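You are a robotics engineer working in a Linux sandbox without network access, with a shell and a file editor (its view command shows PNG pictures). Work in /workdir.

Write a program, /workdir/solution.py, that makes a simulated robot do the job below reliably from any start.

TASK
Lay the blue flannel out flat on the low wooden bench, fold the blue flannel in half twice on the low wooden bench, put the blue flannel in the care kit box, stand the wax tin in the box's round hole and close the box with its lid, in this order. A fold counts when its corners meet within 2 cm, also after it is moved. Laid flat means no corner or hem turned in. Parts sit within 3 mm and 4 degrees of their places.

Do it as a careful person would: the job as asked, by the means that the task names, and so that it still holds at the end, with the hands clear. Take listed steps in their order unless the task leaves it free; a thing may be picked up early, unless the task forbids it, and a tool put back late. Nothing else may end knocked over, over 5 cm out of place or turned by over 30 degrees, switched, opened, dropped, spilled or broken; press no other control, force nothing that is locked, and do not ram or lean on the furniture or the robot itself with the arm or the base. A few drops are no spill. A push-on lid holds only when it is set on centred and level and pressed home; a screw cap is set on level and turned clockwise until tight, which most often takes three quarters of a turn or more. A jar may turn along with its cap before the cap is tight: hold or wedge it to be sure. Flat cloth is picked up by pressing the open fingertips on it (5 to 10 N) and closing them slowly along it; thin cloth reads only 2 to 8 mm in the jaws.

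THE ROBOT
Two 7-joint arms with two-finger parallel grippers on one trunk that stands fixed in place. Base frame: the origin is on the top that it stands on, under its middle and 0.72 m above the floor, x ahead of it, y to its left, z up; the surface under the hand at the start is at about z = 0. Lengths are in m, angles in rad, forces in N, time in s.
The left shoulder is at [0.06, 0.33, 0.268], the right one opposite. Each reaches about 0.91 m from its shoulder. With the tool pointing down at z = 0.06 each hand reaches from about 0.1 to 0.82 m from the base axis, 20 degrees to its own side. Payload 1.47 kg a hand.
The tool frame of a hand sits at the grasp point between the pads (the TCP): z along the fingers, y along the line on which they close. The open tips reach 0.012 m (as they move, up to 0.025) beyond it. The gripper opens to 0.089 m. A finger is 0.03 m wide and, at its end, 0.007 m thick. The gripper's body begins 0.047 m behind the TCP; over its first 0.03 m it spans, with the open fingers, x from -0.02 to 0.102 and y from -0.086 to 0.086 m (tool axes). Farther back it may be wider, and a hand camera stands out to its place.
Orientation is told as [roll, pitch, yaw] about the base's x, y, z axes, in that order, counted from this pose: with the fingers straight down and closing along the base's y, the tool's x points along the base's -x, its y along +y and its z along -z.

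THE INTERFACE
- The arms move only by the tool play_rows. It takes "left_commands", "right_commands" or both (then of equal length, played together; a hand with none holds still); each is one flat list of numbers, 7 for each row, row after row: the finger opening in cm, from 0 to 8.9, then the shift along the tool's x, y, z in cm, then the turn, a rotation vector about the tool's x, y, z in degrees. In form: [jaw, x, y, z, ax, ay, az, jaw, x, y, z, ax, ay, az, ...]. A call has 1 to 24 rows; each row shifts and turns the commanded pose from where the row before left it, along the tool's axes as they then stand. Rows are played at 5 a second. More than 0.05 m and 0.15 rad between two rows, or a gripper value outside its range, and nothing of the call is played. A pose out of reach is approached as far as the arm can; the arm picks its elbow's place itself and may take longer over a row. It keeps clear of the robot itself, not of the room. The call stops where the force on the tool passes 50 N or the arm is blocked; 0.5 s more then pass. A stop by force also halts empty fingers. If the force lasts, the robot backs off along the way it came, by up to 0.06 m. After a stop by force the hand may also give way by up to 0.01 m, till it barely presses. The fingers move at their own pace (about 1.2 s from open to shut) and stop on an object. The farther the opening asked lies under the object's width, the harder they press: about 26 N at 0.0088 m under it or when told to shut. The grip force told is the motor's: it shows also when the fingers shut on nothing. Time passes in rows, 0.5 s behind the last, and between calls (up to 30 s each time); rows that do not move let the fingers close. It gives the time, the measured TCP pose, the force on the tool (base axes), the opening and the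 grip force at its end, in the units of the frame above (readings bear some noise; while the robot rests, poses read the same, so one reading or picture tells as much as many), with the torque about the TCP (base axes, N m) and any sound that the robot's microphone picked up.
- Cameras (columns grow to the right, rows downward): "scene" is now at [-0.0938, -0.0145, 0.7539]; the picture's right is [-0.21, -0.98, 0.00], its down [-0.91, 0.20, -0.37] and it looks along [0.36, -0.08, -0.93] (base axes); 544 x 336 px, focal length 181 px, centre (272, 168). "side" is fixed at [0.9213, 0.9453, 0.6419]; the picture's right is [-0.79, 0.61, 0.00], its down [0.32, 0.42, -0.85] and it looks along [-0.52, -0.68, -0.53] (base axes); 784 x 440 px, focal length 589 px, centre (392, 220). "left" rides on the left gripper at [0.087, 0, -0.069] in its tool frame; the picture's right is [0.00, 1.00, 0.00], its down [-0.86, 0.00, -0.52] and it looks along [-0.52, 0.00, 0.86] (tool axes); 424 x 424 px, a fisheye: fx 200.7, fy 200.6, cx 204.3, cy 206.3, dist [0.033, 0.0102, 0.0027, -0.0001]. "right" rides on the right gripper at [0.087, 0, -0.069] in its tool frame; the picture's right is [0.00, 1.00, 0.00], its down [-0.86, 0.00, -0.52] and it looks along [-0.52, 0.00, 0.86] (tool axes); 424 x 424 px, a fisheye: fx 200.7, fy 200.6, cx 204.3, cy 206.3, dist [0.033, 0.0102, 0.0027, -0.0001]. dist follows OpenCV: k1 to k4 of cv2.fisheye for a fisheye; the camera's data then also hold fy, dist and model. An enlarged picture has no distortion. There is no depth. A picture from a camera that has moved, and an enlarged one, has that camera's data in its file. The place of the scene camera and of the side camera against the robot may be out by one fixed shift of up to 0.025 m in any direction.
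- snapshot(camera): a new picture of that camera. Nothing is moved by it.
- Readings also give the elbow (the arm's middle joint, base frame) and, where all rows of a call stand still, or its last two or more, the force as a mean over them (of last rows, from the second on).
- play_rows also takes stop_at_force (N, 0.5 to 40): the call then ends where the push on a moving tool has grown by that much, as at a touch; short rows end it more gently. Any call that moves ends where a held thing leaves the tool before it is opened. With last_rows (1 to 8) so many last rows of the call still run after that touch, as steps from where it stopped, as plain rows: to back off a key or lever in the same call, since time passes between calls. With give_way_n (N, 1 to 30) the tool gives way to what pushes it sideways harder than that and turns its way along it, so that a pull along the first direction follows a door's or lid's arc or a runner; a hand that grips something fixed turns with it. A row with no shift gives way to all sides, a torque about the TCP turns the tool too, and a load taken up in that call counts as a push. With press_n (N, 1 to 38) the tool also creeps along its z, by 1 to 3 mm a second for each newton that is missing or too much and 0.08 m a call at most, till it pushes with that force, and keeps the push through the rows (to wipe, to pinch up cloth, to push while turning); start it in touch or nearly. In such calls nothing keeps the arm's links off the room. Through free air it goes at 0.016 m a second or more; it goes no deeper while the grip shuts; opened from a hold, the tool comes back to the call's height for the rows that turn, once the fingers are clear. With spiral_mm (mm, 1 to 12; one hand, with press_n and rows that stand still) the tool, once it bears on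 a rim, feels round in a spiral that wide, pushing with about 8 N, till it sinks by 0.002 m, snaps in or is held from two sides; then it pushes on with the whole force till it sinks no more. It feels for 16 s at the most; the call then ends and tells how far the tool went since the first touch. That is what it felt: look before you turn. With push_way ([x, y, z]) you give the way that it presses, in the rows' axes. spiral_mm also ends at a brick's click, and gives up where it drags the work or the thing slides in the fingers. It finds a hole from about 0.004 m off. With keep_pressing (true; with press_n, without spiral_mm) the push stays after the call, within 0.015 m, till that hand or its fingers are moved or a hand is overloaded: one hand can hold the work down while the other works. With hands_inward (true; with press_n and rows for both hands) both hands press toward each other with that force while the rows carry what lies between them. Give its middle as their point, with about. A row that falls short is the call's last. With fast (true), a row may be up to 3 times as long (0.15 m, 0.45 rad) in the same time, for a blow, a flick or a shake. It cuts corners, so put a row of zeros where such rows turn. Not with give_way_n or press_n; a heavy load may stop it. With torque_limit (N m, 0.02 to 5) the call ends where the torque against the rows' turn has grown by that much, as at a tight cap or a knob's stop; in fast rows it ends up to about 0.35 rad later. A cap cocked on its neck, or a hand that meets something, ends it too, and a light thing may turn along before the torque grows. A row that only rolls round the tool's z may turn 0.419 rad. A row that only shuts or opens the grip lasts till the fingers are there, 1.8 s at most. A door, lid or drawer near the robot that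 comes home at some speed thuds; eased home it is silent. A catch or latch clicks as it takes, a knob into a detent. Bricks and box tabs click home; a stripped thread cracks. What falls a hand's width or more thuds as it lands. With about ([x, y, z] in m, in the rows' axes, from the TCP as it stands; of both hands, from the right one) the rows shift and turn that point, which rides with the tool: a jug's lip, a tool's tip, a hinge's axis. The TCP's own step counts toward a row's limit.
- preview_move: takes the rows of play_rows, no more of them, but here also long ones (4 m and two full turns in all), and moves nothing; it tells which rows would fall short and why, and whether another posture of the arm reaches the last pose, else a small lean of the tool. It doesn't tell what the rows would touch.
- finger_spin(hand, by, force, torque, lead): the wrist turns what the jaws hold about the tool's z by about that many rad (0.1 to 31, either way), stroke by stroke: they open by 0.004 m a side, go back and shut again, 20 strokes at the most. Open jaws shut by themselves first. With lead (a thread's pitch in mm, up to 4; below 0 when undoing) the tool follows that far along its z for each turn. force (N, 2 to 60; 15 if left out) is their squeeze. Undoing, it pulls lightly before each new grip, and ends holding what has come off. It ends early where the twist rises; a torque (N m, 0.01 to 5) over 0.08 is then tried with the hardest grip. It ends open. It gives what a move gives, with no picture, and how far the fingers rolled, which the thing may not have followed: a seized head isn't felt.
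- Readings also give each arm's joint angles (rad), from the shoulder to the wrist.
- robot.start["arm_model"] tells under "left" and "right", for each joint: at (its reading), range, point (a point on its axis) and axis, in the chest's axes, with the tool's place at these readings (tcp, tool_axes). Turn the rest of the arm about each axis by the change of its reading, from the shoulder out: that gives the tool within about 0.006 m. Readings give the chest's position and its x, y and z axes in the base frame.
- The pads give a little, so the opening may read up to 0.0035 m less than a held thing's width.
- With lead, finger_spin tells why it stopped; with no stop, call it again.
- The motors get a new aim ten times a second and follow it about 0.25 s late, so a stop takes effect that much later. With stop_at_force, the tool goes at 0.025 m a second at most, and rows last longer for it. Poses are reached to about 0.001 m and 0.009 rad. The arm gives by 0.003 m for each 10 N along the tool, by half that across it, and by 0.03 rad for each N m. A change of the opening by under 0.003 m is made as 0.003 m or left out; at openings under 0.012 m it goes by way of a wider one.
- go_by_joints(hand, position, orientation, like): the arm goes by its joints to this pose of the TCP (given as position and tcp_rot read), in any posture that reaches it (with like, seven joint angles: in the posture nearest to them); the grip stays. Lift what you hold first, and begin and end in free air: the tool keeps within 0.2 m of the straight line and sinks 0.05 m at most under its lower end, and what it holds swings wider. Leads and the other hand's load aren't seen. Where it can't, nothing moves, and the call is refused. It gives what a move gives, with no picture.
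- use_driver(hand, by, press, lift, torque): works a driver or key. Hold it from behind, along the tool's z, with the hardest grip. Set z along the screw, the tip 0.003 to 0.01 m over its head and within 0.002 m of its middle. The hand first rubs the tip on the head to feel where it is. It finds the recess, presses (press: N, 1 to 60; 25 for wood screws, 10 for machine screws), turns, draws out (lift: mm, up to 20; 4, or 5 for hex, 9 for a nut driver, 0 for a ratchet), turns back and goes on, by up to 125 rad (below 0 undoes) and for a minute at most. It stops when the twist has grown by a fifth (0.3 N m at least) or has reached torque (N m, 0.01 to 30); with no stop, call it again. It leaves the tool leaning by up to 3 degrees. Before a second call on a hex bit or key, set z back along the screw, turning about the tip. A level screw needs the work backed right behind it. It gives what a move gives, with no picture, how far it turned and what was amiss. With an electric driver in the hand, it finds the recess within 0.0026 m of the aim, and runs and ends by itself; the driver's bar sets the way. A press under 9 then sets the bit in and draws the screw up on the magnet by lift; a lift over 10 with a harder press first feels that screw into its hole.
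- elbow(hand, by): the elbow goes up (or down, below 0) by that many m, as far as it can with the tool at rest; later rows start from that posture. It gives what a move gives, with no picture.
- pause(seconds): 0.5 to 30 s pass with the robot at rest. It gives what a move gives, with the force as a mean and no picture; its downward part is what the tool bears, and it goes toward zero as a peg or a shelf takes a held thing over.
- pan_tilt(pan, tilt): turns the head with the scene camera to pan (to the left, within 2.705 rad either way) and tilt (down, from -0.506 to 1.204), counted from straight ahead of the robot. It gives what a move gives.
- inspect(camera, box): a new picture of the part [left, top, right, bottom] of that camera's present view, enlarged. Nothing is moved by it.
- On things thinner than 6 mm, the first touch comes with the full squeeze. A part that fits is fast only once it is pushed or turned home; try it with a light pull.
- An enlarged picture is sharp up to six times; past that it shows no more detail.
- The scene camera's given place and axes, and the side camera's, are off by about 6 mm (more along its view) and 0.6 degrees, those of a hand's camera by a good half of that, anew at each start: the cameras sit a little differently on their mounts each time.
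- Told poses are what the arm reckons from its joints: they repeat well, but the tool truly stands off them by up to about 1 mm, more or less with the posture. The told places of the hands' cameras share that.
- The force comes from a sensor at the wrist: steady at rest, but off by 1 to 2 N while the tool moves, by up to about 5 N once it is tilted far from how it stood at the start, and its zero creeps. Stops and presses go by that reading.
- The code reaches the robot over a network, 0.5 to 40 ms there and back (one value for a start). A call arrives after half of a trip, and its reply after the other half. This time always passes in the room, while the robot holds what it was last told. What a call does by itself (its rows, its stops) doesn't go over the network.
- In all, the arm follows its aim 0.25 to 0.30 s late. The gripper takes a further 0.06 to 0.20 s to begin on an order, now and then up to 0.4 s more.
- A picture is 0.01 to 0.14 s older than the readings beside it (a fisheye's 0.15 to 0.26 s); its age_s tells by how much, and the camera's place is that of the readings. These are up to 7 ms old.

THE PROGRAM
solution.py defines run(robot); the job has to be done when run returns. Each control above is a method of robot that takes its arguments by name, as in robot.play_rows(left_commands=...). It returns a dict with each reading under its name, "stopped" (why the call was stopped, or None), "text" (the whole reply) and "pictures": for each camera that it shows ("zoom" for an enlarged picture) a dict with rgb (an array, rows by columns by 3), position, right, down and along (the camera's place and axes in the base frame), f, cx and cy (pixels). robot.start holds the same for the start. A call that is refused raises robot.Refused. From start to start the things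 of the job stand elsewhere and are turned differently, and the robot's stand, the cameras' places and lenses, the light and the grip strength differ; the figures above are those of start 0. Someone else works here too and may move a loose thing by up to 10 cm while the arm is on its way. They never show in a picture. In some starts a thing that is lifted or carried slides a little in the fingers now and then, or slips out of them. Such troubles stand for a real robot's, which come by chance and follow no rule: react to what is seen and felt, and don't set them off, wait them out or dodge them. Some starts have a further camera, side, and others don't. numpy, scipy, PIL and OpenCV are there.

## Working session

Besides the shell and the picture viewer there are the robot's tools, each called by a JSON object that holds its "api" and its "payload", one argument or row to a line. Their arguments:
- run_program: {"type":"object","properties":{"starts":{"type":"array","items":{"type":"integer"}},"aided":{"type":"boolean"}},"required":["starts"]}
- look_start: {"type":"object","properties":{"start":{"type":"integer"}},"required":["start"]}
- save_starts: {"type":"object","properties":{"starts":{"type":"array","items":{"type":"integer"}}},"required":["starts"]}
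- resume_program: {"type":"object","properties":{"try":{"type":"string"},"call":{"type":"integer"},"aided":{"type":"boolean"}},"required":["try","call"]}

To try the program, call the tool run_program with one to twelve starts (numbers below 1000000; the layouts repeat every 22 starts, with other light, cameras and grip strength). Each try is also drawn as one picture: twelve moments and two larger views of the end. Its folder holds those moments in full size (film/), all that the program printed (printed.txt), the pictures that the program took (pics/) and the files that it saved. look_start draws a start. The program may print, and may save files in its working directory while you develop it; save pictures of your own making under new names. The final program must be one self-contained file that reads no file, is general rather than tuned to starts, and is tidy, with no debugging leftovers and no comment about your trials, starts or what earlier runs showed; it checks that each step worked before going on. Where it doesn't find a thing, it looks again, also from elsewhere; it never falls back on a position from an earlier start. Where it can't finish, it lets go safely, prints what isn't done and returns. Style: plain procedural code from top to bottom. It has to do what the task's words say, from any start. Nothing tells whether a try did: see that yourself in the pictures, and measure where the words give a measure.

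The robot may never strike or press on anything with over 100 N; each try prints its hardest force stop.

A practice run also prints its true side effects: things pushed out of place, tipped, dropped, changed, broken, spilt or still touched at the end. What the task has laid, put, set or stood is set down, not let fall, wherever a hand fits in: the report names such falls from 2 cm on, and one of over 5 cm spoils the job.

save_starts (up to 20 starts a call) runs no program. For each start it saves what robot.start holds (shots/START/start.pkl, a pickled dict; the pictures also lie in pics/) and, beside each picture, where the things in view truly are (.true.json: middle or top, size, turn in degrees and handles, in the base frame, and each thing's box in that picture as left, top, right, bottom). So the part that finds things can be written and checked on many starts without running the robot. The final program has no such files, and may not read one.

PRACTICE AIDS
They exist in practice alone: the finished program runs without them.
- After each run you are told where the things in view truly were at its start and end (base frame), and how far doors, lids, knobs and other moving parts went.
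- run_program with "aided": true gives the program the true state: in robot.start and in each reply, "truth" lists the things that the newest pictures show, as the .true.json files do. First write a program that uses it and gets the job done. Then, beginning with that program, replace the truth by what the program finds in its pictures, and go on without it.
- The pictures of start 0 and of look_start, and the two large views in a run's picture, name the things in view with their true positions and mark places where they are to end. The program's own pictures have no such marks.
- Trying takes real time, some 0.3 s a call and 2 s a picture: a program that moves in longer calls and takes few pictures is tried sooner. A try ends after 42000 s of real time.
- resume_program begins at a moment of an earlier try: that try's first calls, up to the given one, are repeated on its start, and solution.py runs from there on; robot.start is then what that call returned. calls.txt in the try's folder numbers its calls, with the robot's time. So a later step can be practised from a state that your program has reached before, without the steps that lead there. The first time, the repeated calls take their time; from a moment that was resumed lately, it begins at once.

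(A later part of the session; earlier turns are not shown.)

```bash
cd /workdir && cat src/head.py src/devlog.py src/motion.py
```

```text
from itertools import combinations, permutations, product

import cv2
import numpy as np
from scipy.ndimage import gaussian_filter1d, map_coordinates, maximum_filter1d
from scipy.optimize import least_squares
from scipy.spatial.transform import Rotation as Rot

HALF_PX = 0.5
HANDS = ("left", "right")
SHOULDER = {"left": np.array([0.06, 0.33]), "right": np.array([0.06, -0.33])}
FINGERS_DOWN = np.diag([-1.0, 1.0, -1.0])
TIP = 0.025                      # the shut fingertips lie this far beyond the TCP
OPEN = 0.089
SIDE = 0.295                     # of the square flannel
ABSENT = 9.0                     # the height, in a plan, of a hand that is not there yet

ROBOT = {}                       # the robot and its newest readings
JAW = {"left": OPEN, "right": OPEN}
AT = {}                          # where the things were last seen


class Trouble(Exception):
    """A step that could not be finished."""

import pickle, time, traceback
np.set_printoptions(precision=4, suppress=True, linewidth=200)
EVENTS = []
TAG = [""]
SIDECAM = {}
T0 = time.time()

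def log(*a):
    with open("log.txt", "a") as f:
        print(f"[{ROBOT.get('clock', 0):6.1f} {time.time() - T0:5.0f}]", *a, file=f)

def note_picture(pic):
    EVENTS.append({"tag": TAG[0], "camera": pic["camera"], "position": pic["position"], "cx": pic["cx"], "clock": ROBOT["clock"], "truth": ROBOT.get("truth"),
                   "mount": {k: v.copy() for k, v in MOUNT.items()}, "pose": {h: measured(h) for h in HANDS}})
    pickle.dump(EVENTS, open("events.pkl", "wb"))

def truth(name):
    for e in [ROBOT] + EVENTS[::-1] + [ROBOT["robot"].start]:
        for t in e.get("truth") or []:
            if t["name"] == name:
                return t

def show(tag, *hands):
    for h in hands or HANDS:
        log(tag, h, measured(h), "F", ROBOT[h + "_wrist_force"], "w", ROBOT[h + "_grip_width"], ROBOT[h + "_grasp_force"], "q", ROBOT[h + "_joint angles"])

def spy(tag, point, size=0.2):
    start = SIDECAM or ROBOT["robot"].start["pictures"]
    if "side" not in start:
        return
    TAG[0] = tag
    pic = start["side"]
    u, v = project(pic, point)
    r = size * pic["f"] / np.linalg.norm(point - pic["position"])
    box = np.clip([u - r, v - r * 0.56, u + r, v + r * 0.56], 0, [784, 440, 784, 440])
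    if box[2] - box[0] > 20 and box[3] - box[1] > 10:
        picture("side", box)
    t = truth("blue flannel")
    log(tag, "true", t["own_corners"], t["top_z"], t["lies_open"])

STAT = []
V = {}

def check(name, place, share):
    t = truth({"box": "care kit box", "lid": "maple box lid", "tin": "red wax tin"}[name])
    if t:
        log("check", name, TAG[0], "share %.2f" % share, "err mm", ((place[:2] - t["centre"][:2]) * 1000).round(1), "deg", np.degrees(wrap(place[2] - np.radians(t["yaw"]), np.pi)).round(1) * (name != "tin"),
            "z", place[3].round(4), place[4:], "true", t["centre"], t["tilt"])

def cloth_stat(shown, view):
    t = truth("blue flannel")
    text = "\n %.0fs s%s a%.2f" % (ROBOT["clock"], shown, view["area"] / SIDE**2)
    if t:
        oc = np.array(t["own_corners"])
        d = np.sort(np.linalg.norm(oc[:, None] - oc[None], axis=-1)[np.triu_indices(4, 1)])
        log("seen", shown, "true", t["own_corners"], t["lies_open"], t["top_z"])
        d = (d * 1000).round().astype(int)
        if d[0] > 240: text += " D%.0f/%.0f" % (1000 * (np.linalg.norm(oc[0] - oc[2]) - np.linalg.norm(oc[1] - oc[3])), 1000 * skew(view) * (1 if corner_name(corners_of(view)[0]) in "02" else -1))
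        text += " %s o%.2f z%.0f" % (d[-1:] if d[-1] < 120 else d[:2] if d[1] < 120 else d[:4], t["lies_open"], t["top_z"] * 1000)
    STAT.append(text + ":")

def note_bite(hands):
    for hand in hands:
        show("bite", hand)
    STAT.append("/".join("%s%.1f" % (hand[0], width(hand) * 1000) for hand in hands))

def corner_name(point):
    t = truth("blue flannel")
    if not t:
        return "?"
    d = np.linalg.norm(np.array(t["own_corners"])[:, :2] - point, axis=1)
    return str(d.argmin()) if d.min() < 0.012 else "x"

def note_corners(corners):
    log("corners", [(corner_name(c["point"]), c["point"], round(c["doubt"], 1)) for c in corners])

def note_pair(corners, first, held):
    STAT.append("pair(%s)" % " ".join(h[0] + corner_name(corners[h]["point"]) + "*" * (h == first) for h in HANDS) + "drag%.0f" % (1000 * np.linalg.norm(held[:2] - corners[first]["grip"][:2])))

def note_trouble(trouble):
    log(traceback.format_exc())
    STAT.append("!! " + str(trouble).replace("the commanded pose", "|").split("|")[0][:90])

def note_call(name):
    if name not in ("snapshot", "inspect"):
        with open("moves.txt", "a") as f:
            print("%.1f" % ROBOT["clock"], name, *[x for h in HANDS for x in (h[0], measured(h)[:4].round(3), np.round(ROBOT[h + "_joint angles"], 2), ROBOT[h + "_grip_width"], ROBOT[h + "_grasp_force"])], file=f)

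def note_gather(grips, hem_hand=None):
    TAG[0] = "gathered"
    for hand in HANDS:
        show("gathered", hand); log("torque", ROBOT[hand + "_torque"])
    picture(hem_hand or "left", (130, 200, 290, 360))
    t = truth("blue flannel")
    if t:
        a, b = grips["left"][:2], grips["right"][:2]
        oc = np.array(t["own_corners"])
        STAT.append("sym" + ",".join("%.0f" % (1000 * v) for v in cross(unit(a - b), oc[:, :2] - a)))

def note_stack(view, expected):
    if expected < 1 or not squarely(view) or view["area"] > 0.6 * SIDE**2 or "creases" not in AT:
        return
    corners = corners_of(view)
    order = np.argsort(corners @ np.sum(AT["creases"], 0))[:1 if len(AT["creases"]) == 2 else 2]
    boxed = point_gaps(AT["flannel"], footprint("box")) < 0
    for k in order:
        out = unit(unit(corners[k] - corners[k - 1]) + unit(corners[k] - corners[k - 3]))
        at = corners[k] - 0.012 * out
        yaw = best_turn("left", pose(at, 0.1, angle_of(-out), 0), 2 * np.pi)[3]
        for tag, height, ahead in (("stack above", 0.19, 0.0), ("stack aslant", 0.155, 0.11))[len(AT["creases"]) == 1:2 - boxed]:
            TAG[0] = "stack plain"
            try:
                pic = look_down(at, height, yaw, ahead=ahead)
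            except Trouble:
                continue
            TAG[0] = tag
            enlarged(pic, np.c_[rectangle(at, 0, (0.06, 0.06)), np.full(4, 0.005)])

# ---------------------------------------------------------------- moving
# A pose is [x, y, z, yaw, lean x, lean y, opening]: the place of the shut fingertips, the unwrapped turn about the
# vertical, a lean as a level rotation vector, and the finger opening.

STILL = np.array([0.003, 0.003, 0.003, 0.02, 0.02, 0.02])


def call(name, **arguments):
    try:
        reply = getattr(ROBOT["robot"], name)(**arguments)
    except ROBOT["robot"].Refused as refusal:
        raise Trouble("refused: %s" % refusal)
    ROBOT.update(reply)
    note_call(name)
    return reply


def other(hand):
    return HANDS[hand == "left"]


def heading(angle):
    return np.stack([np.cos(angle), np.sin(angle)], -1)


def angle_of(v):
    return np.arctan2(v[..., 1], v[..., 0])


def wrap(angle, period=2 * np.pi):
    return (angle + period / 2) % period - period / 2


def left_of(v):
    return np.stack([-v[..., 1], v[..., 0]], -1)


def pose(xy, z, yaw, jaw, toward=(0.0, 0.0)):
    """toward: the level direction that the wrist leans to, as long as the lean in rad."""
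    xy, toward = np.asarray(xy, float), np.asarray(toward)
    return np.stack(np.broadcast_arrays(xy[..., 0], xy[..., 1], z, yaw, -toward[..., 1], toward[..., 0], jaw), -1)


def toward_of(p):
    return -left_of(p[..., 4:6])


def tool_axes(p):
    return (Rot.from_rotvec([p[4], p[5], 0]) * Rot.from_euler("z", p[3])).as_matrix() @ FINGERS_DOWN


def pose_of(tip, axes, about, jaw):
    """The pose of fingertips with these tool axes, its yaw within half a turn of about."""
    lean = np.cross([0, 0, 1.0], -axes[:, 2])
    lean = unit(lean) * np.arctan2(np.linalg.norm(lean), -axes[2, 2])
    upright = Rot.from_rotvec(-lean).as_matrix() @ axes @ FINGERS_DOWN
    return np.r_[tip, about + wrap(angle_of(upright[:2, 0]) - about), lean[:2], jaw]


def measured(hand):
    axes = Rot.from_euler("xyz", ROBOT[hand + "_tcp_rot"]).as_matrix() @ FINGERS_DOWN
    tip = np.array(ROBOT[hand + "_position"]) + TIP * axes[:, 2]
    wrist = ROBOT[hand + "_joint angles"][6] * (1 if hand == "left" else -1)
    return pose_of(tip, axes, angle_of(tip[:2] - SHOULDER[hand]) - np.pi + wrist, JAW[hand])


def width(hand):
    return ROBOT[hand + "_grip_width"]


def holds(hand):
    return JAW[hand] == 0 and width(hand) > 0.0008


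def must(stopped):
    if stopped:
        raise Trouble(stopped)


def changed(p, xy=None, z=None, yaw=None, jaw=None, toward=None):
    return pose(p[:2] if xy is None else xy, p[2] if z is None else z, p[3] if yaw is None else yaw,
                p[6] if jaw is None else jaw, toward_of(p) if toward is None else toward)


def play(tracks, **options):
    """Plays rows of poses, one list for each hand that moves."""
    rows = {}
    for hand, track in tracks.items():
        track = [measured(hand)] + list(track)
        axes = [tool_axes(p) for p in track]
        tcp = [p[:3] - TIP * a[:, 2] for p, a in zip(track, axes)]
        rows[hand] = [[np.clip(track[k + 1][6], 0, OPEN) * 100, *(axes[k].T @ (tcp[k + 1] - tcp[k]) * 100),
                       *Rot.from_matrix(axes[k].T @ axes[k + 1]).as_rotvec(degrees=True)] for k in range(len(track) - 1)]
    for first in range(0, len(rows[hand]), 24):
        part = {hand: np.round(r[first:first + 24], 4) for hand, r in rows.items()}
        reply = call("play_rows", **{hand + "_commands": r.ravel().tolist() for hand, r in part.items()}, **options)
        JAW.update({hand: r[-1, 0] / 100 for hand, r in part.items()})
        if reply["stopped"]:
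            log("stopped", reply["stopped"])
            return reply["stopped"]
    for hand, track in tracks.items():
        if np.linalg.norm((measured(hand) - track[-1])[:3]) > 0.012 and "press_n" not in options:
            log("fell short", hand, track[-1], reply["text"])
            return "the %s hand fell short" % hand
    return None


def move(paths, step=0.04, turn=0.13, jaw_step=1.0, rest=0, **options):
    """Moves one hand or both through the given poses in straight lines; tells why it was stopped, if it was."""
    paths = {hand: np.vstack([measured(hand), path]) for hand, path in paths.items()}
    tracks = {hand: [] for hand in paths}
    steps = np.broadcast_to(step, len(next(iter(paths.values()))) - 1)
    for k, length in enumerate(steps):
        count = 1
        for path in paths.values():
            d = path[k + 1] - path[k]
            count = max(count, np.linalg.norm(d[:3]) / length, np.linalg.norm(d[3:6]) / turn, abs(d[6]) / jaw_step)
        count = int(np.ceil(count - 1e-6))
        for hand, path in paths.items():
            tracks[hand] += list(np.linspace(path[k], path[k + 1], count + 1)[1:])
    return play({hand: track + track[-1:] * rest for hand, track in tracks.items()}, **options)


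def segment_gap(a, b, c, d):
    """Distance between the segments ab and cd; below zero where they cross."""
    def to_segment(p, s, t):
        along = np.clip(((p - s) * (t - s)).sum(-1) / (((t - s) ** 2).sum(-1) + 1e-12), 0, 1)
        return np.linalg.norm(p - s - along[..., None] * (t - s), axis=-1)
    gap = np.minimum(np.minimum(to_segment(a, c, d), to_segment(b, c, d)), np.minimum(to_segment(c, a, b), to_segment(d, a, b)))
    crossing = (cross(b - a, c - a) * cross(b - a, d - a) < 0) & (cross(d - c, a - c) * cross(d - c, b - c) < 0)
    return np.where(crossing, -gap, gap)


def reach_room(hand, xy, leaning=0.0):
    """How far inside its working range a hand is at this place: upright, or reaching that much farther by leaning."""
    out = np.linalg.norm(xy - SHOULDER[hand], axis=-1)
    return np.min([0.71 + leaning - out, out - 0.25, np.linalg.norm(xy - SHOULDER[other(hand)], axis=-1) - 0.19, np.linalg.norm(xy, axis=-1) - 0.16], 0)


def pair_room(left, right):
    apart = segment_gap(SHOULDER["left"], left, SHOULDER["right"], right) - 0.10
    return np.minimum(np.minimum(reach_room("left", left), reach_room("right", right)), apart)


def hand_balls(hand, p):
    """Balls that enclose a hand and its forearm: centres and radii."""
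    linkage = 0.025 + p[6] / 2
    local = np.array([[0, 0, -0.015, 0.02], [0, linkage, -0.06, 0.02], [0, -linkage, -0.06, 0.02], [0, 0.02, -0.1, 0.04],
                      [0, -0.02, -0.1, 0.04], [0, 0.02, -0.14, 0.04], [0, -0.02, -0.14, 0.04], [0, 0, -0.2, 0.047], [0, 0, -0.26, 0.05],
                      [0.094, 0, -0.11, 0.025], [0.06, 0, -0.135, 0.015], [-0.036, 0, -0.125, 0.023]])
    centres = p[:3] + local[:, :3] @ tool_axes(p).T
    back = np.r_[SHOULDER[hand], 0.55] - centres[8]
    forearm = centres[8] + np.outer([0.076, 0.15, 0.22, 0.29], unit(back))
    return np.vstack([centres, forearm]), np.r_[local[:, 3], [0.058] * 4]


def hands_gap(left, right):
    (a, ra), (b, rb) = hand_balls("left", left), hand_balls("right", right)
    return (np.linalg.norm(a[:, None] - b[None], axis=-1) - ra[:, None] - rb[None]).min()


def way_gap(left, right):
    """The least gap between the hands along two paths that are followed together."""
    return min(hands_gap(a, b) for k in range(len(left) - 1)
               for a, b in zip(np.linspace(left[k], left[k + 1], 9), np.linspace(right[k], right[k + 1], 9)))


def wrist_turn(hand, p):
    """About how far the last joint is turned from its middle in a pose."""
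    out = p[..., :2] - SHOULDER[hand]
    return p[..., 3] - angle_of(out) + np.pi - 1.6 * cross(out, toward_of(p)) / np.linalg.norm(out, axis=-1)


def wrist_room(hand, path):
    """How far the wrist stays from the ends of its turn along a path."""
    return 3.05 - np.abs(wrist_turn(hand, np.asarray(path))).max()


def leaned(hand, p):
    """The pose with the wrist leaned toward the shoulder as far as the reach asks."""
    out = p[:2] - SHOULDER[hand]
    short = np.linalg.norm(out) - (0.056 + np.sqrt(0.649**2 - (p[2] + 0.004) ** 2))
    return p if short <= 0 else changed(p, toward=-unit(out) * min(short / 0.24, 0.6))


def within_reach(hand, p):
    wrist = p[:3] - 0.325 * tool_axes(p)[:, 2]
    return np.hypot(np.linalg.norm(wrist[:2] - SHOULDER[hand]) - 0.076, wrist[2] - 0.321) < 0.645


def turned(path, by):
    return np.asarray(path) + [0, 0, 0, by, 0, 0, 0]


def best_turn(hand, path, period=np.pi):
    """The path with the hand turned by whole periods so that the wrist has room and least to turn."""
    now = measured(hand)[3]
    choices = [turned(path, k * period) for k in range(-8, 9)]
    return min(choices, key=lambda c: abs(np.atleast_2d(c)[0, 3] - now) - 30 * min(wrist_room(hand, c) - 0.4, 0))


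def best_turns(paths):
    """As best_turn for two hands, which also have to keep clear of each other; None where they can't. A hand that holds
    something stays turned as it is."""
    choices = {hand: [c for c in (turned(paths[hand], k * np.pi) for k in ([0] if holds(hand) else range(-5, 6))) if wrist_room(hand, c) > 0.1]
               for hand in HANDS}
    best, least = None, np.inf
    for left, right in product(choices["left"], choices["right"]):
        gap = way_gap(left, right)
        cost = -300 * min(gap - 0.025, 0) + sum(abs(c[0, 3] - measured(hand)[3]) - 20 * min(wrist_room(hand, c) - 0.4, 0)
                                                for hand, c in zip(HANDS, (left, right)))
        if gap > 0.004 and cost < least:
            best, least = {"left": left, "right": right}, cost
    return best


def within_turn(hand, xy, yaw):
    toward = angle_of(xy - SHOULDER[hand])
    return np.clip(yaw, toward - 5.6, toward - 0.65)


def parked(hand):
    xy, now = SHOULDER[hand] + 0.33 * heading(-0.6 if hand == "right" else 0.45), measured(hand)
    return pose(xy, 0.2, within_turn(hand, xy, now[3]), now[6])


def arc(hand, start, end):
    """About the poses that a hand passes when its joints turn evenly from one pose to the other."""
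    path, out = np.linspace(start, end, 12), np.array([start[:2], end[:2]]) - SHOULDER[hand]
    path[:, :2] = SHOULDER[hand] + np.linspace(*np.linalg.norm(out, axis=1), 12)[:, None] * heading(np.linspace(*angle_of(out), 12))
    return path


def go(hand, p):
    """Brings a hand to a pose by its joints, with the elbow above the line from the shoulder to the hand."""
    if (np.abs(p - measured(hand))[:6] < STILL).all() and abs(ROBOT[hand + "_joint angles"][2]) < 0.2:
        return
    axes, out, sign = tool_axes(p), angle_of(p[:2] - SHOULDER[hand]), -1 if hand == "left" else 1
    try:
        stopped = call("go_by_joints", hand=hand, position=(p[:3] - TIP * axes[:, 2]).tolist(),
                       orientation=Rot.from_matrix(axes @ FINGERS_DOWN).as_euler("xyz").tolist(),
                       like=[sign * out, 0.1, 0, 2.1, 0, 0.9, sign * (out - p[3] - np.pi)])["stopped"]
    except Trouble as refusal:
        log("refused", hand, p, refusal)
        STAT.append("refused")
        stopped = move({hand: arc(hand, measured(hand), changed(p, jaw=JAW[hand]))[1:]})
    if stopped:
        raise Trouble("the %s hand was stopped on its way: %s" % (hand, stopped))


def route_gap(route):
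    """The least gap between the hands when they go to these poses one after the other."""
    at, least = {hand: measured(hand) for hand in HANDS}, np.inf
    for hand, goal in route:
        for at[hand] in arc(hand, at[hand], goal)[1:]:
            least = min(least, hands_gap(at["left"], at["right"]))
    return least


def travel(goals):
    """Brings hands to new poses, well above the bench and clear of each other. An empty hand that has no goal steps aside."""
    goals = {**{hand: parked(hand) for hand in HANDS if not holds(hand)}, **goals}
    legs, aside = list(goals.items()), [(hand, parked(hand)) for hand in goals]
    routes = [before + after for before in ([], aside[:1], aside[1:], aside, aside[::-1]) for after in (legs, legs[::-1])]
    now = {hand: measured(hand) for hand in HANDS}
    last = hands_gap(*({**now, **goals}[hand] for hand in HANDS))
    route = max(routes, key=lambda route: min(route_gap(route), 0.03, last - 0.002))
    if route_gap(route) < min(0.0, hands_gap(now["left"], now["right"]) - 0.002):
        raise Trouble("the hands would meet")
    for hand, goal in route:
        go(hand, goal)


def picture(camera, box=None):
    reply = call("snapshot", camera=camera) if box is None else call("inspect", camera=camera, box=[int(v) for v in box])
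    pic = dict(reply["pictures"][camera if box is None else "zoom"], camera=camera)
    note_picture(pic)
    return pic


def enlarged(pic, points):
    """A new, enlarged picture of the part of a camera's present view that holds these points."""
    uv = project(pic, points)
    size = np.clip(np.ptp(uv, axis=0).max(), 72, 420)
    corner = np.clip((uv.min(0) + uv.max(0) - size) / 2, 0, 423 - size)
    return picture(pic["camera"], [*corner, *(corner.astype(int) + int(size))])


def look_pose(hand, xy, height, yaw, ahead=None, aside=0.0):
    """The pose that holds the hand's camera at this height with the place that far ahead of it and to its left, or as near
    to that as the robot's own body allows."""
    ahead = 0.13 * height if ahead is None else ahead
    xy = xy + (0.087 - ahead) * heading(yaw) - aside * left_of(heading(yaw))
    for post, least in ((np.zeros(2), 0.17), (SHOULDER[other(hand)], 0.23), (SHOULDER[hand], 0.25)):
        xy = post + unit(xy - post) * max(np.linalg.norm(xy - post), least)
    return leaned(hand, pose(xy, height - 0.094, within_turn(hand, xy, yaw), OPEN))


def look_from(hand, p):
    travel({hand: p})
    play({hand: [changed(measured(hand), jaw=OPEN)]})
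    return picture(hand)


def look_down(xy, height, yaw=None, **offsets):
    """A picture from the left hand above a place."""
    xy = np.asarray(xy, float)[:2]
    yaw = within_turn("left", xy, measured("left")[3] if yaw is None else yaw)
    return look_from("left", look_pose("left", xy, height, yaw, **offsets))
```

```bash
cd /workdir && cat src/rigid.py src/rigidact.py
```

```text
# ---------------------------------------------------------------- seeing the box, the lid and the tin
# A place is [x, y, yaw, z, tilt about its x, tilt about its y]. The box's own y points to the end with the round hole.

BOX = np.array([0.212, 0.282])   # the lid has the same outline
RIM, WALL, INSERT, FLOOR = 0.044, 0.006, 0.015, 0.005
HOLE = np.array([0.0, 0.1, INSERT - RIM])
LID_TOP, LID_SEATED = 0.010, 0.048
TIN_RADIUS, TIN_TOP, HOLE_RADIUS = 0.026, 0.032, 0.027
TIN_RINGS = (0.0205, TIN_RADIUS)
MAST_RADIUS = 0.07               # of the foot of the mast that carries the robot's head
YELLOW, BLUISH = np.array([-1.0, 2.0, -1.0]), np.array([-1.0, 0.0, 1.0])
MAPLE = YELLOW + [0, 0.25, 0]
BENCH = np.zeros(3)              # the logarithm of the bench's colour


def learn_bench(pics):
    colours = []
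    for pic in pics:
        image, valid, _ = top_view(pic, pic["position"], 0.25, 0.0, 0.005)
        colours.append(np.log(image[valid] + 3))
    colours = np.vstack(colours)
    level = colours.mean(1, keepdims=True)
    BENCH[:] = np.median(colours - level, 0) + np.median(level)


def mosaic(pics, centre, half, z, cell):
    """The colours of a plane against the bench's, each cell from the picture that sees it most steeply."""
    best, colour = 0.0, 0.0
    for pic in pics:
        image, valid, points = top_view(pic, centre, half, z, cell)
        valid &= segment_gap(pic["position"][:2], points[..., :2], np.zeros(2), np.zeros(2)) > MAST_RADIUS
        steep = valid / np.linalg.norm(points - pic["position"], axis=-1)
        colour = np.where((steep > best)[..., None], np.log(cv2.GaussianBlur(image, (0, 0), 0.7) + 3) - BENCH, colour)
        best = np.maximum(best, steep)
    return colour.astype(np.float32), points


def ramp(value, low, high):
    return np.clip((value - low) / (high - low), 0, 1).astype(np.float32)


def mean_over(grid, patch):
    return cv2.filter2D(grid.astype(np.float32), -1, (patch / patch.sum()).astype(np.float32), borderType=cv2.BORDER_CONSTANT)


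def patch_axes(half, cell, yaw):
    steps = np.arange(-round(half / cell), round(half / cell) + 1) * cell
    xy = np.stack(np.meshgrid(steps, steps, indexing="ij"), -1)
    return xy @ heading(yaw), xy @ left_of(heading(yaw))


def stands_out(value, u, v, out, band):
    """By how much the value inside an outline passes the one outside it, on nearly all sides. out: the distance from the outline."""
    sector = np.floor(np.arctan2(v, u) / (np.pi / 4)) % 8
    steps = np.sort([mean_over(value, (sector == k) & (out > -band) & (out < 0)) - mean_over(value, (sector == k) & (out > 0) & (out < band))
                     for k in range(8)], 0)
    return np.maximum(np.minimum(steps[:7].mean(0), 2 * steps[2]), 0)


def best_of(scores, points, yaws, z, least):
    k, i, j = np.unravel_index(np.argmax(scores), np.shape(scores))
    log("rough", points[i, j], scores[k][i, j])
    return np.r_[points[i, j, :2], yaws[k], z, 0, 0] if scores[k][i, j] > least else None


def rough_lid(pics, centre, half, z):
    """A maple rectangle with a brass knob in its middle."""
    colour, points = mosaic(pics, centre, half, z, 0.005)
    brass = ramp(colour @ YELLOW, 0.35, 0.6) * ramp(colour[..., 0], -0.9, -0.5)
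    knob = cv2.dilate(cv2.blur(brass, (2, 2)), np.ones((11, 11)))
    yaws, scores = np.radians(np.arange(0, 180, 5)), []
    for yaw in yaws:
        u, v = patch_axes(0.21, 0.005, yaw)
        out = np.maximum(np.abs(u) - BOX[0] / 2, np.abs(v) - BOX[1] / 2)
        scores.append(stands_out(np.clip(colour @ MAPLE, -0.3, 0.5), u, v, out, 0.02) * (0.3 + 0.7 * knob))
    return best_of(scores, points, yaws, z, 0.08)


def lining(colour):
    """How far a colour is the green of the felt or the blue of the flannel."""
    return ramp(colour[..., 1] - colour[..., 0], 0.17, 0.27)


def rough_box(pics, centre, half, z):
    """A square of green felt, or of flannel, with a strip of maple along one side."""
    colour, points = mosaic(pics, centre, half, z / 3, 0.005)
    felt = lining(colour)
    wood = ramp(colour @ MAPLE, 0.0, 0.2) * (1 - felt)
    yaws, scores = np.radians(np.arange(0, 360, 5)), []
    for yaw in yaws:
        u, v = patch_axes(0.21, 0.005, yaw)
        out = np.maximum(np.abs(u), np.abs(v + 0.035)) - 0.1
        square = mean_over(felt, out < 0) - mean_over(felt, (out > 0) & (out < 0.025))
        scores.append(np.maximum(square, 0) * np.sqrt(mean_over(wood, (np.abs(u) < 0.1) & (np.abs(v - 0.1) < 0.035)).clip(0, 1)))
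    return best_of(scores, points, yaws, z, 0.3)


def ringed(colour, cell, radii):
    """For each cell, how well the edges around it run along circles of these radii, on all sides."""
    u, v = patch_axes(0.032, cell, 0)
    angle, ring = np.arctan2(v, u), sum(np.exp(-((np.hypot(u, v) - radius) / (2 * cell)) ** 2) for radius in radii)
    slope = cv2.Sobel(colour, -1, 0, 1) + 1j * cv2.Sobel(colour, -1, 1, 0)
    twice = (slope**2).sum(2) / ((np.abs(slope) ** 2).sum(2) + 0.12)
    quarters = [ring * (np.floor(angle / (np.pi / 2)) % 4 == k) for k in range(4)]
    scores = [sum(cv2.filter2D(part, -1, quarter * wave / quarter.sum()) for part, wave in ((twice.real, np.cos(2 * angle)), (twice.imag, np.sin(2 * angle))))
              for quarter in quarters]
    return np.sort(scores, 0)[:3].mean(0)


def rough_tin(pics, centre, half, z):
    """A ringed disc of bare metal, which is less brown than the wood around it."""
    colour, points = mosaic(pics, centre, half, z, 0.002)
    u, v = patch_axes(0.04, 0.002, 0)
    metal = stands_out(np.clip(colour @ BLUISH, -0.4, 0.4), u, v, np.hypot(u, v) - TIN_RADIUS, 0.01)
    return best_of([ringed(colour, 0.002, TIN_RINGS) * ramp(metal, 0.02, 0.1)], points, [0], z, 0.33)


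def fit_rings(pics, place, radii=TIN_RINGS, lifts=(0.0,)):
    """The middle of the tin's top or of the hole, within 2 cm of a place, and how plainly it shows."""
    best = place, 0.0
    for lift in lifts:
        image, _, points = top_view(min(pics, key=lambda pic: np.linalg.norm(pic["position"][:2] - place[:2])), place, 0.052, place[3] + lift, 0.0005)
        score = ringed(np.log(cv2.GaussianBlur(image, (0, 0), 1.0) + 3), 0.0005, radii)[64:-64, 64:-64]
        x, y, z = points[64:-64, 64:-64].reshape(-1, 3)[score.argmax()]
        best = max(best, (np.array([x, y, 0, z, 0, 0]), score.max() / 0.6), key=lambda found: found[1])
    return best


def placed(place, local):
    """Points given in a thing's own axes, in the base frame."""
    turn = Rot.from_euler("z", place[2]) * Rot.from_rotvec([place[4], place[5], 0])
    return np.asarray(local, float) @ turn.as_matrix().T + place[[0, 1, 3]]


def rectangle_edges(size):
    """Points along the sides of a rectangle, and their outward normals."""
    points, normals = [], []
    for normal in ([1, 0], [0, 1], [-1, 0], [0, -1]):
        way = left_of(np.array(normal))
        reach = np.abs(way) @ size / 2 - 0.012
        for along in np.linspace(-reach, reach, 22):
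            points.append([*(normal * size / 2 + along * way), 0])
            normals.append([*normal, 0])
    return np.array(points), np.array(normals, float)


def find_steps(pic, points, normals, reach, tint):
    """For each point, the pixel nearby along its normal where the tint falls most sharply."""
    along = np.arange(-reach - 0.004, reach + 0.004, 0.0004)
    across = np.cross(normals, [0, 0, 1])[:, None, None] * np.linspace(-0.002, 0.002, 3)[:, None]
    uv = project(pic, points[:, None, None] + normals[:, None, None] * along[:, None, None] + across)
    colours = np.stack([map_coordinates(pic["rgb"][..., c].astype(float), [uv[..., 1], uv[..., 0]], order=1).mean(2) for c in range(3)], -1)
    step = -gaussian_filter1d(np.log(colours + 3) @ tint, min(1.5 + 300 * reach, 4.0), axis=1, order=1)
    top = step[:, 10:-10].argmax(1) + 10
    offsets = [along[k] + 0.0004 * np.clip(peak_offset(*row[k - 1:k + 2]), -1, 1) for row, k in zip(step, top)]
    seen = clear_view(pic, uv[:, [10, -10], 1]).all(1)
    return project(pic, points + normals * np.array(offsets)[:, None]), seen, step.max(1) > 0.003


def fit_edges(pics, place, edges, tint, free, reaches):
    """Moves a place till the thing's edges lie where the pictures show them. edges gives their points and normals, in the
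    thing's axes, for a camera's eye in those axes; the rows of free are the changes allowed. Returns the place and the share of the edges in view that agree."""
    place = np.array(place, float)
    for reach in reaches:
        local, normals, eyes, ways, in_view = [], [], [], [], 0
        for pic in pics:
            origin, eye = placed(place, [0, 0, 0]), frame(pic)[0]
            axes = placed(place, np.eye(3)) - origin
            points, outward = edges(axes @ (eye - origin))
            pixels, seen, clear = find_steps(pic, placed(place, points), outward @ axes, reach, tint)
            use, in_view = seen & clear, in_view + seen.sum()
            local, normals = local + list(points[use]), normals + list(outward[use])
            eyes, ways = eyes + [eye] * use.sum(), ways + list(rays(pic, pixels[use])[1])
        if len(local) < 10:
            return place, 0.0

        def misfit(change):
            trial = place + change @ free
            axes = placed(trial, np.eye(3)) - placed(trial, [0, 0, 0])
            gap, way = (np.array(eyes) - placed(trial, local)) @ axes.T, np.array(ways) @ axes.T
            return ((gap - way * gap[:, 2:] / way[:, 2:]) * normals).sum(1) * 1000

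        change = np.zeros(len(free))
        for scale in (400 * reach, 150 * reach + 0.3):
            change = least_squares(misfit, change, loss="cauchy", f_scale=scale, x_scale=0.01).x
        off = misfit(change)
        place += change @ free
    log("fit", place, len(off), in_view, "bias", np.median(off).round(2), "scatter", np.median(np.abs(off)).round(2))
    return place, (np.abs(off) < 2).sum() / in_view


def hollow(edges, eye, depth):
    """The edges of a hollow where its floor meets the walls that the eye sees, and along the top of the others."""
    points, normals = edges
    points[:, 2] -= depth * (((eye - points) * normals).sum(1) < 0)
    return points, normals


def box_edges(eye):
    """The dark walls against the floor inside and against the bench outside, with the normals pointing into the walls."""
    inner, outer = rectangle_edges(BOX - 2 * WALL), rectangle_edges(BOX)
    inner = hollow(inner, eye, RIM - np.where(inner[0][:, 1] > 0.068, INSERT, FLOOR))
    outer = hollow((outer[0], -outer[1]), eye, RIM)
    return np.vstack([inner[0], outer[0]]), np.vstack([inner[1], outer[1]])


def fit_box(pics, place):
    return fit_edges(pics, place, box_edges, YELLOW, np.eye(6)[:3], (0.016, 0.007, 0.003))


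def fit_lid(pics, place, free=np.eye(6)[:3], reaches=(0.016, 0.007, 0.002)):
    return fit_edges(pics, place, lambda eye: rectangle_edges(BOX), MAPLE, free, reaches)

# ---------------------------------------------------------------- handling the tin and the lid

def grasp(grip, least, most):
    """Comes down on a thing, shuts the left hand on it and checks its width."""
    must(move({"left": changed(grip, z=grip[2] + 0.03)}))
    must(move({"left": grip}, step=0.01, stop_at_force=8))
    must(move({"left": changed(grip, jaw=0)}, rest=2))
    note_bite(["left"])
    if not least < width("left") < most:
        raise Trouble("the fingers missed")


def seat(goal):
    """Lowers what the left hand holds to the goal, feeling for the way in if it meets an edge. Returns how far it stays above."""
    must(move({"left": changed(goal, z=goal[2] + 0.014)}, step=0.02, rest=1))
    move({"left": changed(goal, z=goal[2] - 0.004)}, step=0.002, stop_at_force=4)
    STAT.append("touch%.1f" % (1000 * (measured("left")[2] - goal[2])))
    if measured("left")[2] > goal[2] + 0.002:
        play({"left": [measured("left")] * 3}, press_n=8, spiral_mm=5)
        STAT.append("spiral%.1f" % (1000 * (measured("left")[2] - goal[2])))
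    return measured("left")[2] - goal[2]


def release():
    p = changed(measured("left"), jaw=width("left") + 0.022)
    must(move({"left": p}, rest=2))
    must(move({"left": leaned("left", changed(p, z=max(p[2] + 0.05, 0.1), toward=(0, 0)))}, step=0.02))


def height_at(xy, about, yaw, press=0, rub=0.0):
    """Presses on a top with the shut fingertips and tells how high it is. One that is too high is rubbed round, so that it drops in."""
    p = leaned("left", pose(xy, about, yaw, 0))
    travel({"left": changed(p, z=about + 0.06)})
    must(move({"left": changed(p, z=about + 0.016)}, step=0.01, jaw_step=0.02, rest=1))
    move({"left": changed(p, z=about - 0.008)}, step=0.002, stop_at_force=3)
    top = measured("left")[2]
    STAT.append("top%.1f" % (1000 * top))
    if press and (top > about + 0.0015 or not rub):
        turns = np.arange(0, 7.1, np.pi / 4) if rub else np.zeros(4)
        play({"left": [changed(p, xy=xy + by, z=top) for by in [0, 0, *(rub * heading(turns)), 0, 0]]}, press_n=press)
        top = min(top, measured("left")[2] + 0.0003 * press)
        STAT.append("pressed%.1f" % (1000 * top))
    must(move({"left": changed(p, z=about + 0.06, jaw=0.02)}, step=0.02))
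    return top


def tin_turn(end_yaw):
    """The hand's yaw at the tin: with the camera away from the mast and the fingers clear of the box."""
    tin, box = AT["tin"][:2], footprint("box")
    if point_gaps(tin, box) < 0:
        return end_yaw
    wanted = end_yaw + wrap(angle_of(-tin) - end_yaw) * (point_gaps(tin, box) > 0.1)
    yaws = within_turn("left", tin, wanted + np.radians(np.arange(-90, 91, 10)))
    return yaws[(np.minimum(shapes_gap(rectangle(tin, yaws, (0.03, 0.125)), box), 0.012) - 0.001 * np.abs(yaws - wanted)).argmax()]


def place_tin():
    """Tells whether the tin stands in the hole; if not, carries it there, low over the bench."""
    end_yaw = best_turn("left", pose(AT["box"], 0.1, AT["box"][2] + np.pi / 2, 0), 2 * np.pi)[3]
    locate("box", end_yaw)
    hole, outward = placed(AT["box"], HOLE), left_of(heading(AT["box"][2]))
    end_yaw += wrap(angle_of(outward) - end_yaw)
    locate("tin", tin_turn(end_yaw))
    tin, top, yaw = AT["tin"][:2].copy(), TIN_TOP, tin_turn(end_yaw)
    gap = point_gaps(tin, footprint("box"))
    boxed = gap < 0
    if boxed:
        top = height_at(tin, TIN_TOP + FLOOR, end_yaw, 4 * (np.linalg.norm(tin - hole[:2]) < 0.008), 0.005)
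        STAT.append("tin off%.1f" % (1000 * np.linalg.norm(tin - hole[:2])))
        if top < TIN_TOP + FLOOR + 0.0015 and np.linalg.norm(tin - hole[:2]) < 0.012:
            return True
    grip = pose(tin, top - 0.014 - 0.005 * (not boxed), yaw, 0.078)
    must(move({"left": changed(grip, z=0.08)}))
    grasp(grip, 0.046, 0.056)
    ready = pose(hole[:2] + 0.087 * outward, 0.03, end_yaw, 0)
    if boxed:
        path = [changed(grip, z=0.07, jaw=0), changed(ready, z=0.07)]
    else:
        clear = tin + unit(tin - AT["box"][:2]) * 1.5 * max(0.07 - gap, 0)
        along = heading(AT["box"][2]) * np.clip((clear - ready[:2]) @ heading(AT["box"][2]), -0.19, 0.19)
        path = [changed(grip, z=0.03, jaw=0), changed(grip, xy=clear, z=0.03, jaw=0), changed(ready, xy=ready[:2] + along)]
    AT["tin"][:2] = (tin + ready[:2]) / 2
    must(move({"left": path + [ready]}, step=0.03, rest=1))
    AT["tin"][:2] = ready[:2]
    TAG[0] = "tin held"
    pic, hand = picture("left"), measured("left")
    held, plain = fit_rings([pic], np.r_[hand[:2], 0, hand[2] + top - grip[2]], lifts=np.arange(-0.008, 0.005, 0.002))
    hole, plainer = fit_rings([pic], np.r_[hole[:2], 0, INSERT], (HOLE_RADIUS,))
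    foot = held[3] - TIN_TOP - hand[2]
    STAT.append("held x%.1f z%.1f s%.2f/%.2f" % ((held[:2] - hand[:2]) @ outward * 1000, foot * 1000, plain, plainer))
    if min(plain, plainer) < 0.5 or np.linalg.norm(held[:2] - hand[:2]) > 0.0055:
        raise Trouble("the tin has slid in the fingers")
    goal = leaned("left", pose(hole[:2] + hand[:2] - held[:2], FLOOR - foot, hand[3], 0))
    must(move({"left": [changed(p, z=RIM + 0.005 - foot) for p in (ready, goal)]}, step=0.025))
    AT["tin"][:2] = hole[:2]
    seat(goal)
    release()
    return False


def lid_turns():
    """The hand's yaws at the lid and at the box, with the lid's short side along the hand's x."""
    options = []
    for k, m in product(range(-4, 3), range(-4, 3)):
        path = [pose(AT["lid"], 0.1, AT["lid"][2] + k * np.pi, 0), pose(AT["box"], 0.1, AT["box"][2] + m * np.pi, 0)]
        options.append((10 * min(wrist_room("left", path), 0.9) - abs(path[1][3] - path[0][3]), path[0][3], path[1][3]))
    return max(options)[1:]


def see_lid():
    """Measures the lid from two places, with its height and its tilt. Returns the hand's yaw at the lid."""
    pic = locate("lid", lid_turns()[0])
    TAG[0] = "lid close"
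    yaw = lid_turns()[0]
    near = look_from("left", leaned("left", pose(AT["lid"], AT["lid"][3] + 0.11, yaw, OPEN)))
    lid, share = fit_lid([pic, near], AT["lid"], np.eye(6))
    check("lid", lid, share)
    if share < 0.5:
        raise Trouble("the lid is not where it was")
    AT["lid"] = lid
    return lid_turns()[0]


def place_lid():
    """Tells whether the lid sits on the box; if not, sets it on, or else down in front of the box for a new start."""
    if point_gaps(AT["lid"][:2], footprint("box")) > 0.05:
        locate("box", lid_turns()[1])
    yaw, lid = see_lid(), AT["lid"].copy()
    end_yaw, on_bench = lid_turns()[1], lid[3] < LID_TOP + 0.005
    STAT.append("lid z%.1f t%.1f" % (1000 * lid[3], np.degrees(np.hypot(*lid[4:]))))
    if abs(lid[3] - LID_SEATED) < 0.008 and np.hypot(*lid[4:]) < 0.05:
        spot = lid[:2] + 0.04 * unit(SHOULDER["left"] - lid[:2])
        if height_at(spot, LID_SEATED, angle_of(lid[:2] - spot) - np.pi / 2, 12) < LID_SEATED + 0.0018:
            return True
    grip = leaned("left", pose(placed(lid, [0, 0, 0.005]), max(lid[3], LID_TOP) + 0.005 if not on_bench else LID_TOP + 0.005, yaw, 0.06))
    must(move({"left": changed(grip, z=grip[2] + 0.06)}))
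    grasp(grip, 0.012, 0.028)
    toward = heading(AT["box"][2]) * np.sign(heading(AT["box"][2]) @ AT["box"][:2])
    ready = pose(AT["box"][:2] - 0.27 * toward, 0.035, end_yaw, 0)
    goal = leaned("left", pose(AT["box"], LID_SEATED + 0.005, end_yaw, 0))
    if on_bench:
        AT["lid"][:2] = (lid[:2] + ready[:2]) / 2
        must(move({"left": [changed(grip, z=0.035, jaw=0), ready]}, step=0.025, turn=0.08, rest=1))
        AT["lid"][:3] = [*ready[:2], end_yaw]
        TAG[0] = "lid held"
        pic, hand = picture("left"), measured("left")
        held, share = fit_lid([pic], np.r_[hand[:2], hand[3], hand[2] - 0.005, 0, 0], np.vstack([np.r_[heading(hand[3]), 0, 0, 0, 0], np.eye(6)[2:5]]),
                              (0.007, 0.002))
        check("lid", held, share)
        off = held[:2] - hand[:2]
        STAT.append("held x%.1f z%.1f a%.1f s%.2f" % (off @ heading(hand[3]) * 1000, (held[3] - hand[2] + 0.005) * 1000, np.degrees(held[2] - hand[3]), share))
        if share < 0.75 or held[3] < hand[2] - 0.009 or np.linalg.norm(off) > 0.005:
            raise Trouble("the lid has slid in the fingers")
        goal = changed(goal, xy=goal[:2] - off, yaw=end_yaw - held[2] + hand[3])
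        must(move({"left": [changed(ready, z=0.09), changed(goal, z=0.09)]}, step=0.03))
        if seat(goal) < 0.0035:
            AT["lid"] = np.r_[AT["box"][:3], LID_SEATED, 0, 0]
            release()
            return False
    must(move({"left": [changed(measured("left"), z=0.095), changed(ready, z=0.095), ready]}, step=0.025))
    AT["lid"] = np.r_[ready[:2], end_yaw, LID_TOP, 0, 0]
    free_hands()
    return False


def persist(step, what):
    """Repeats a step till it finds its work done."""
    for _ in range(V["tries"]):
        try:
            if step():
                return
        except Trouble as trouble:
            note_trouble(trouble)
            free_hands()
    raise Trouble(what)
```

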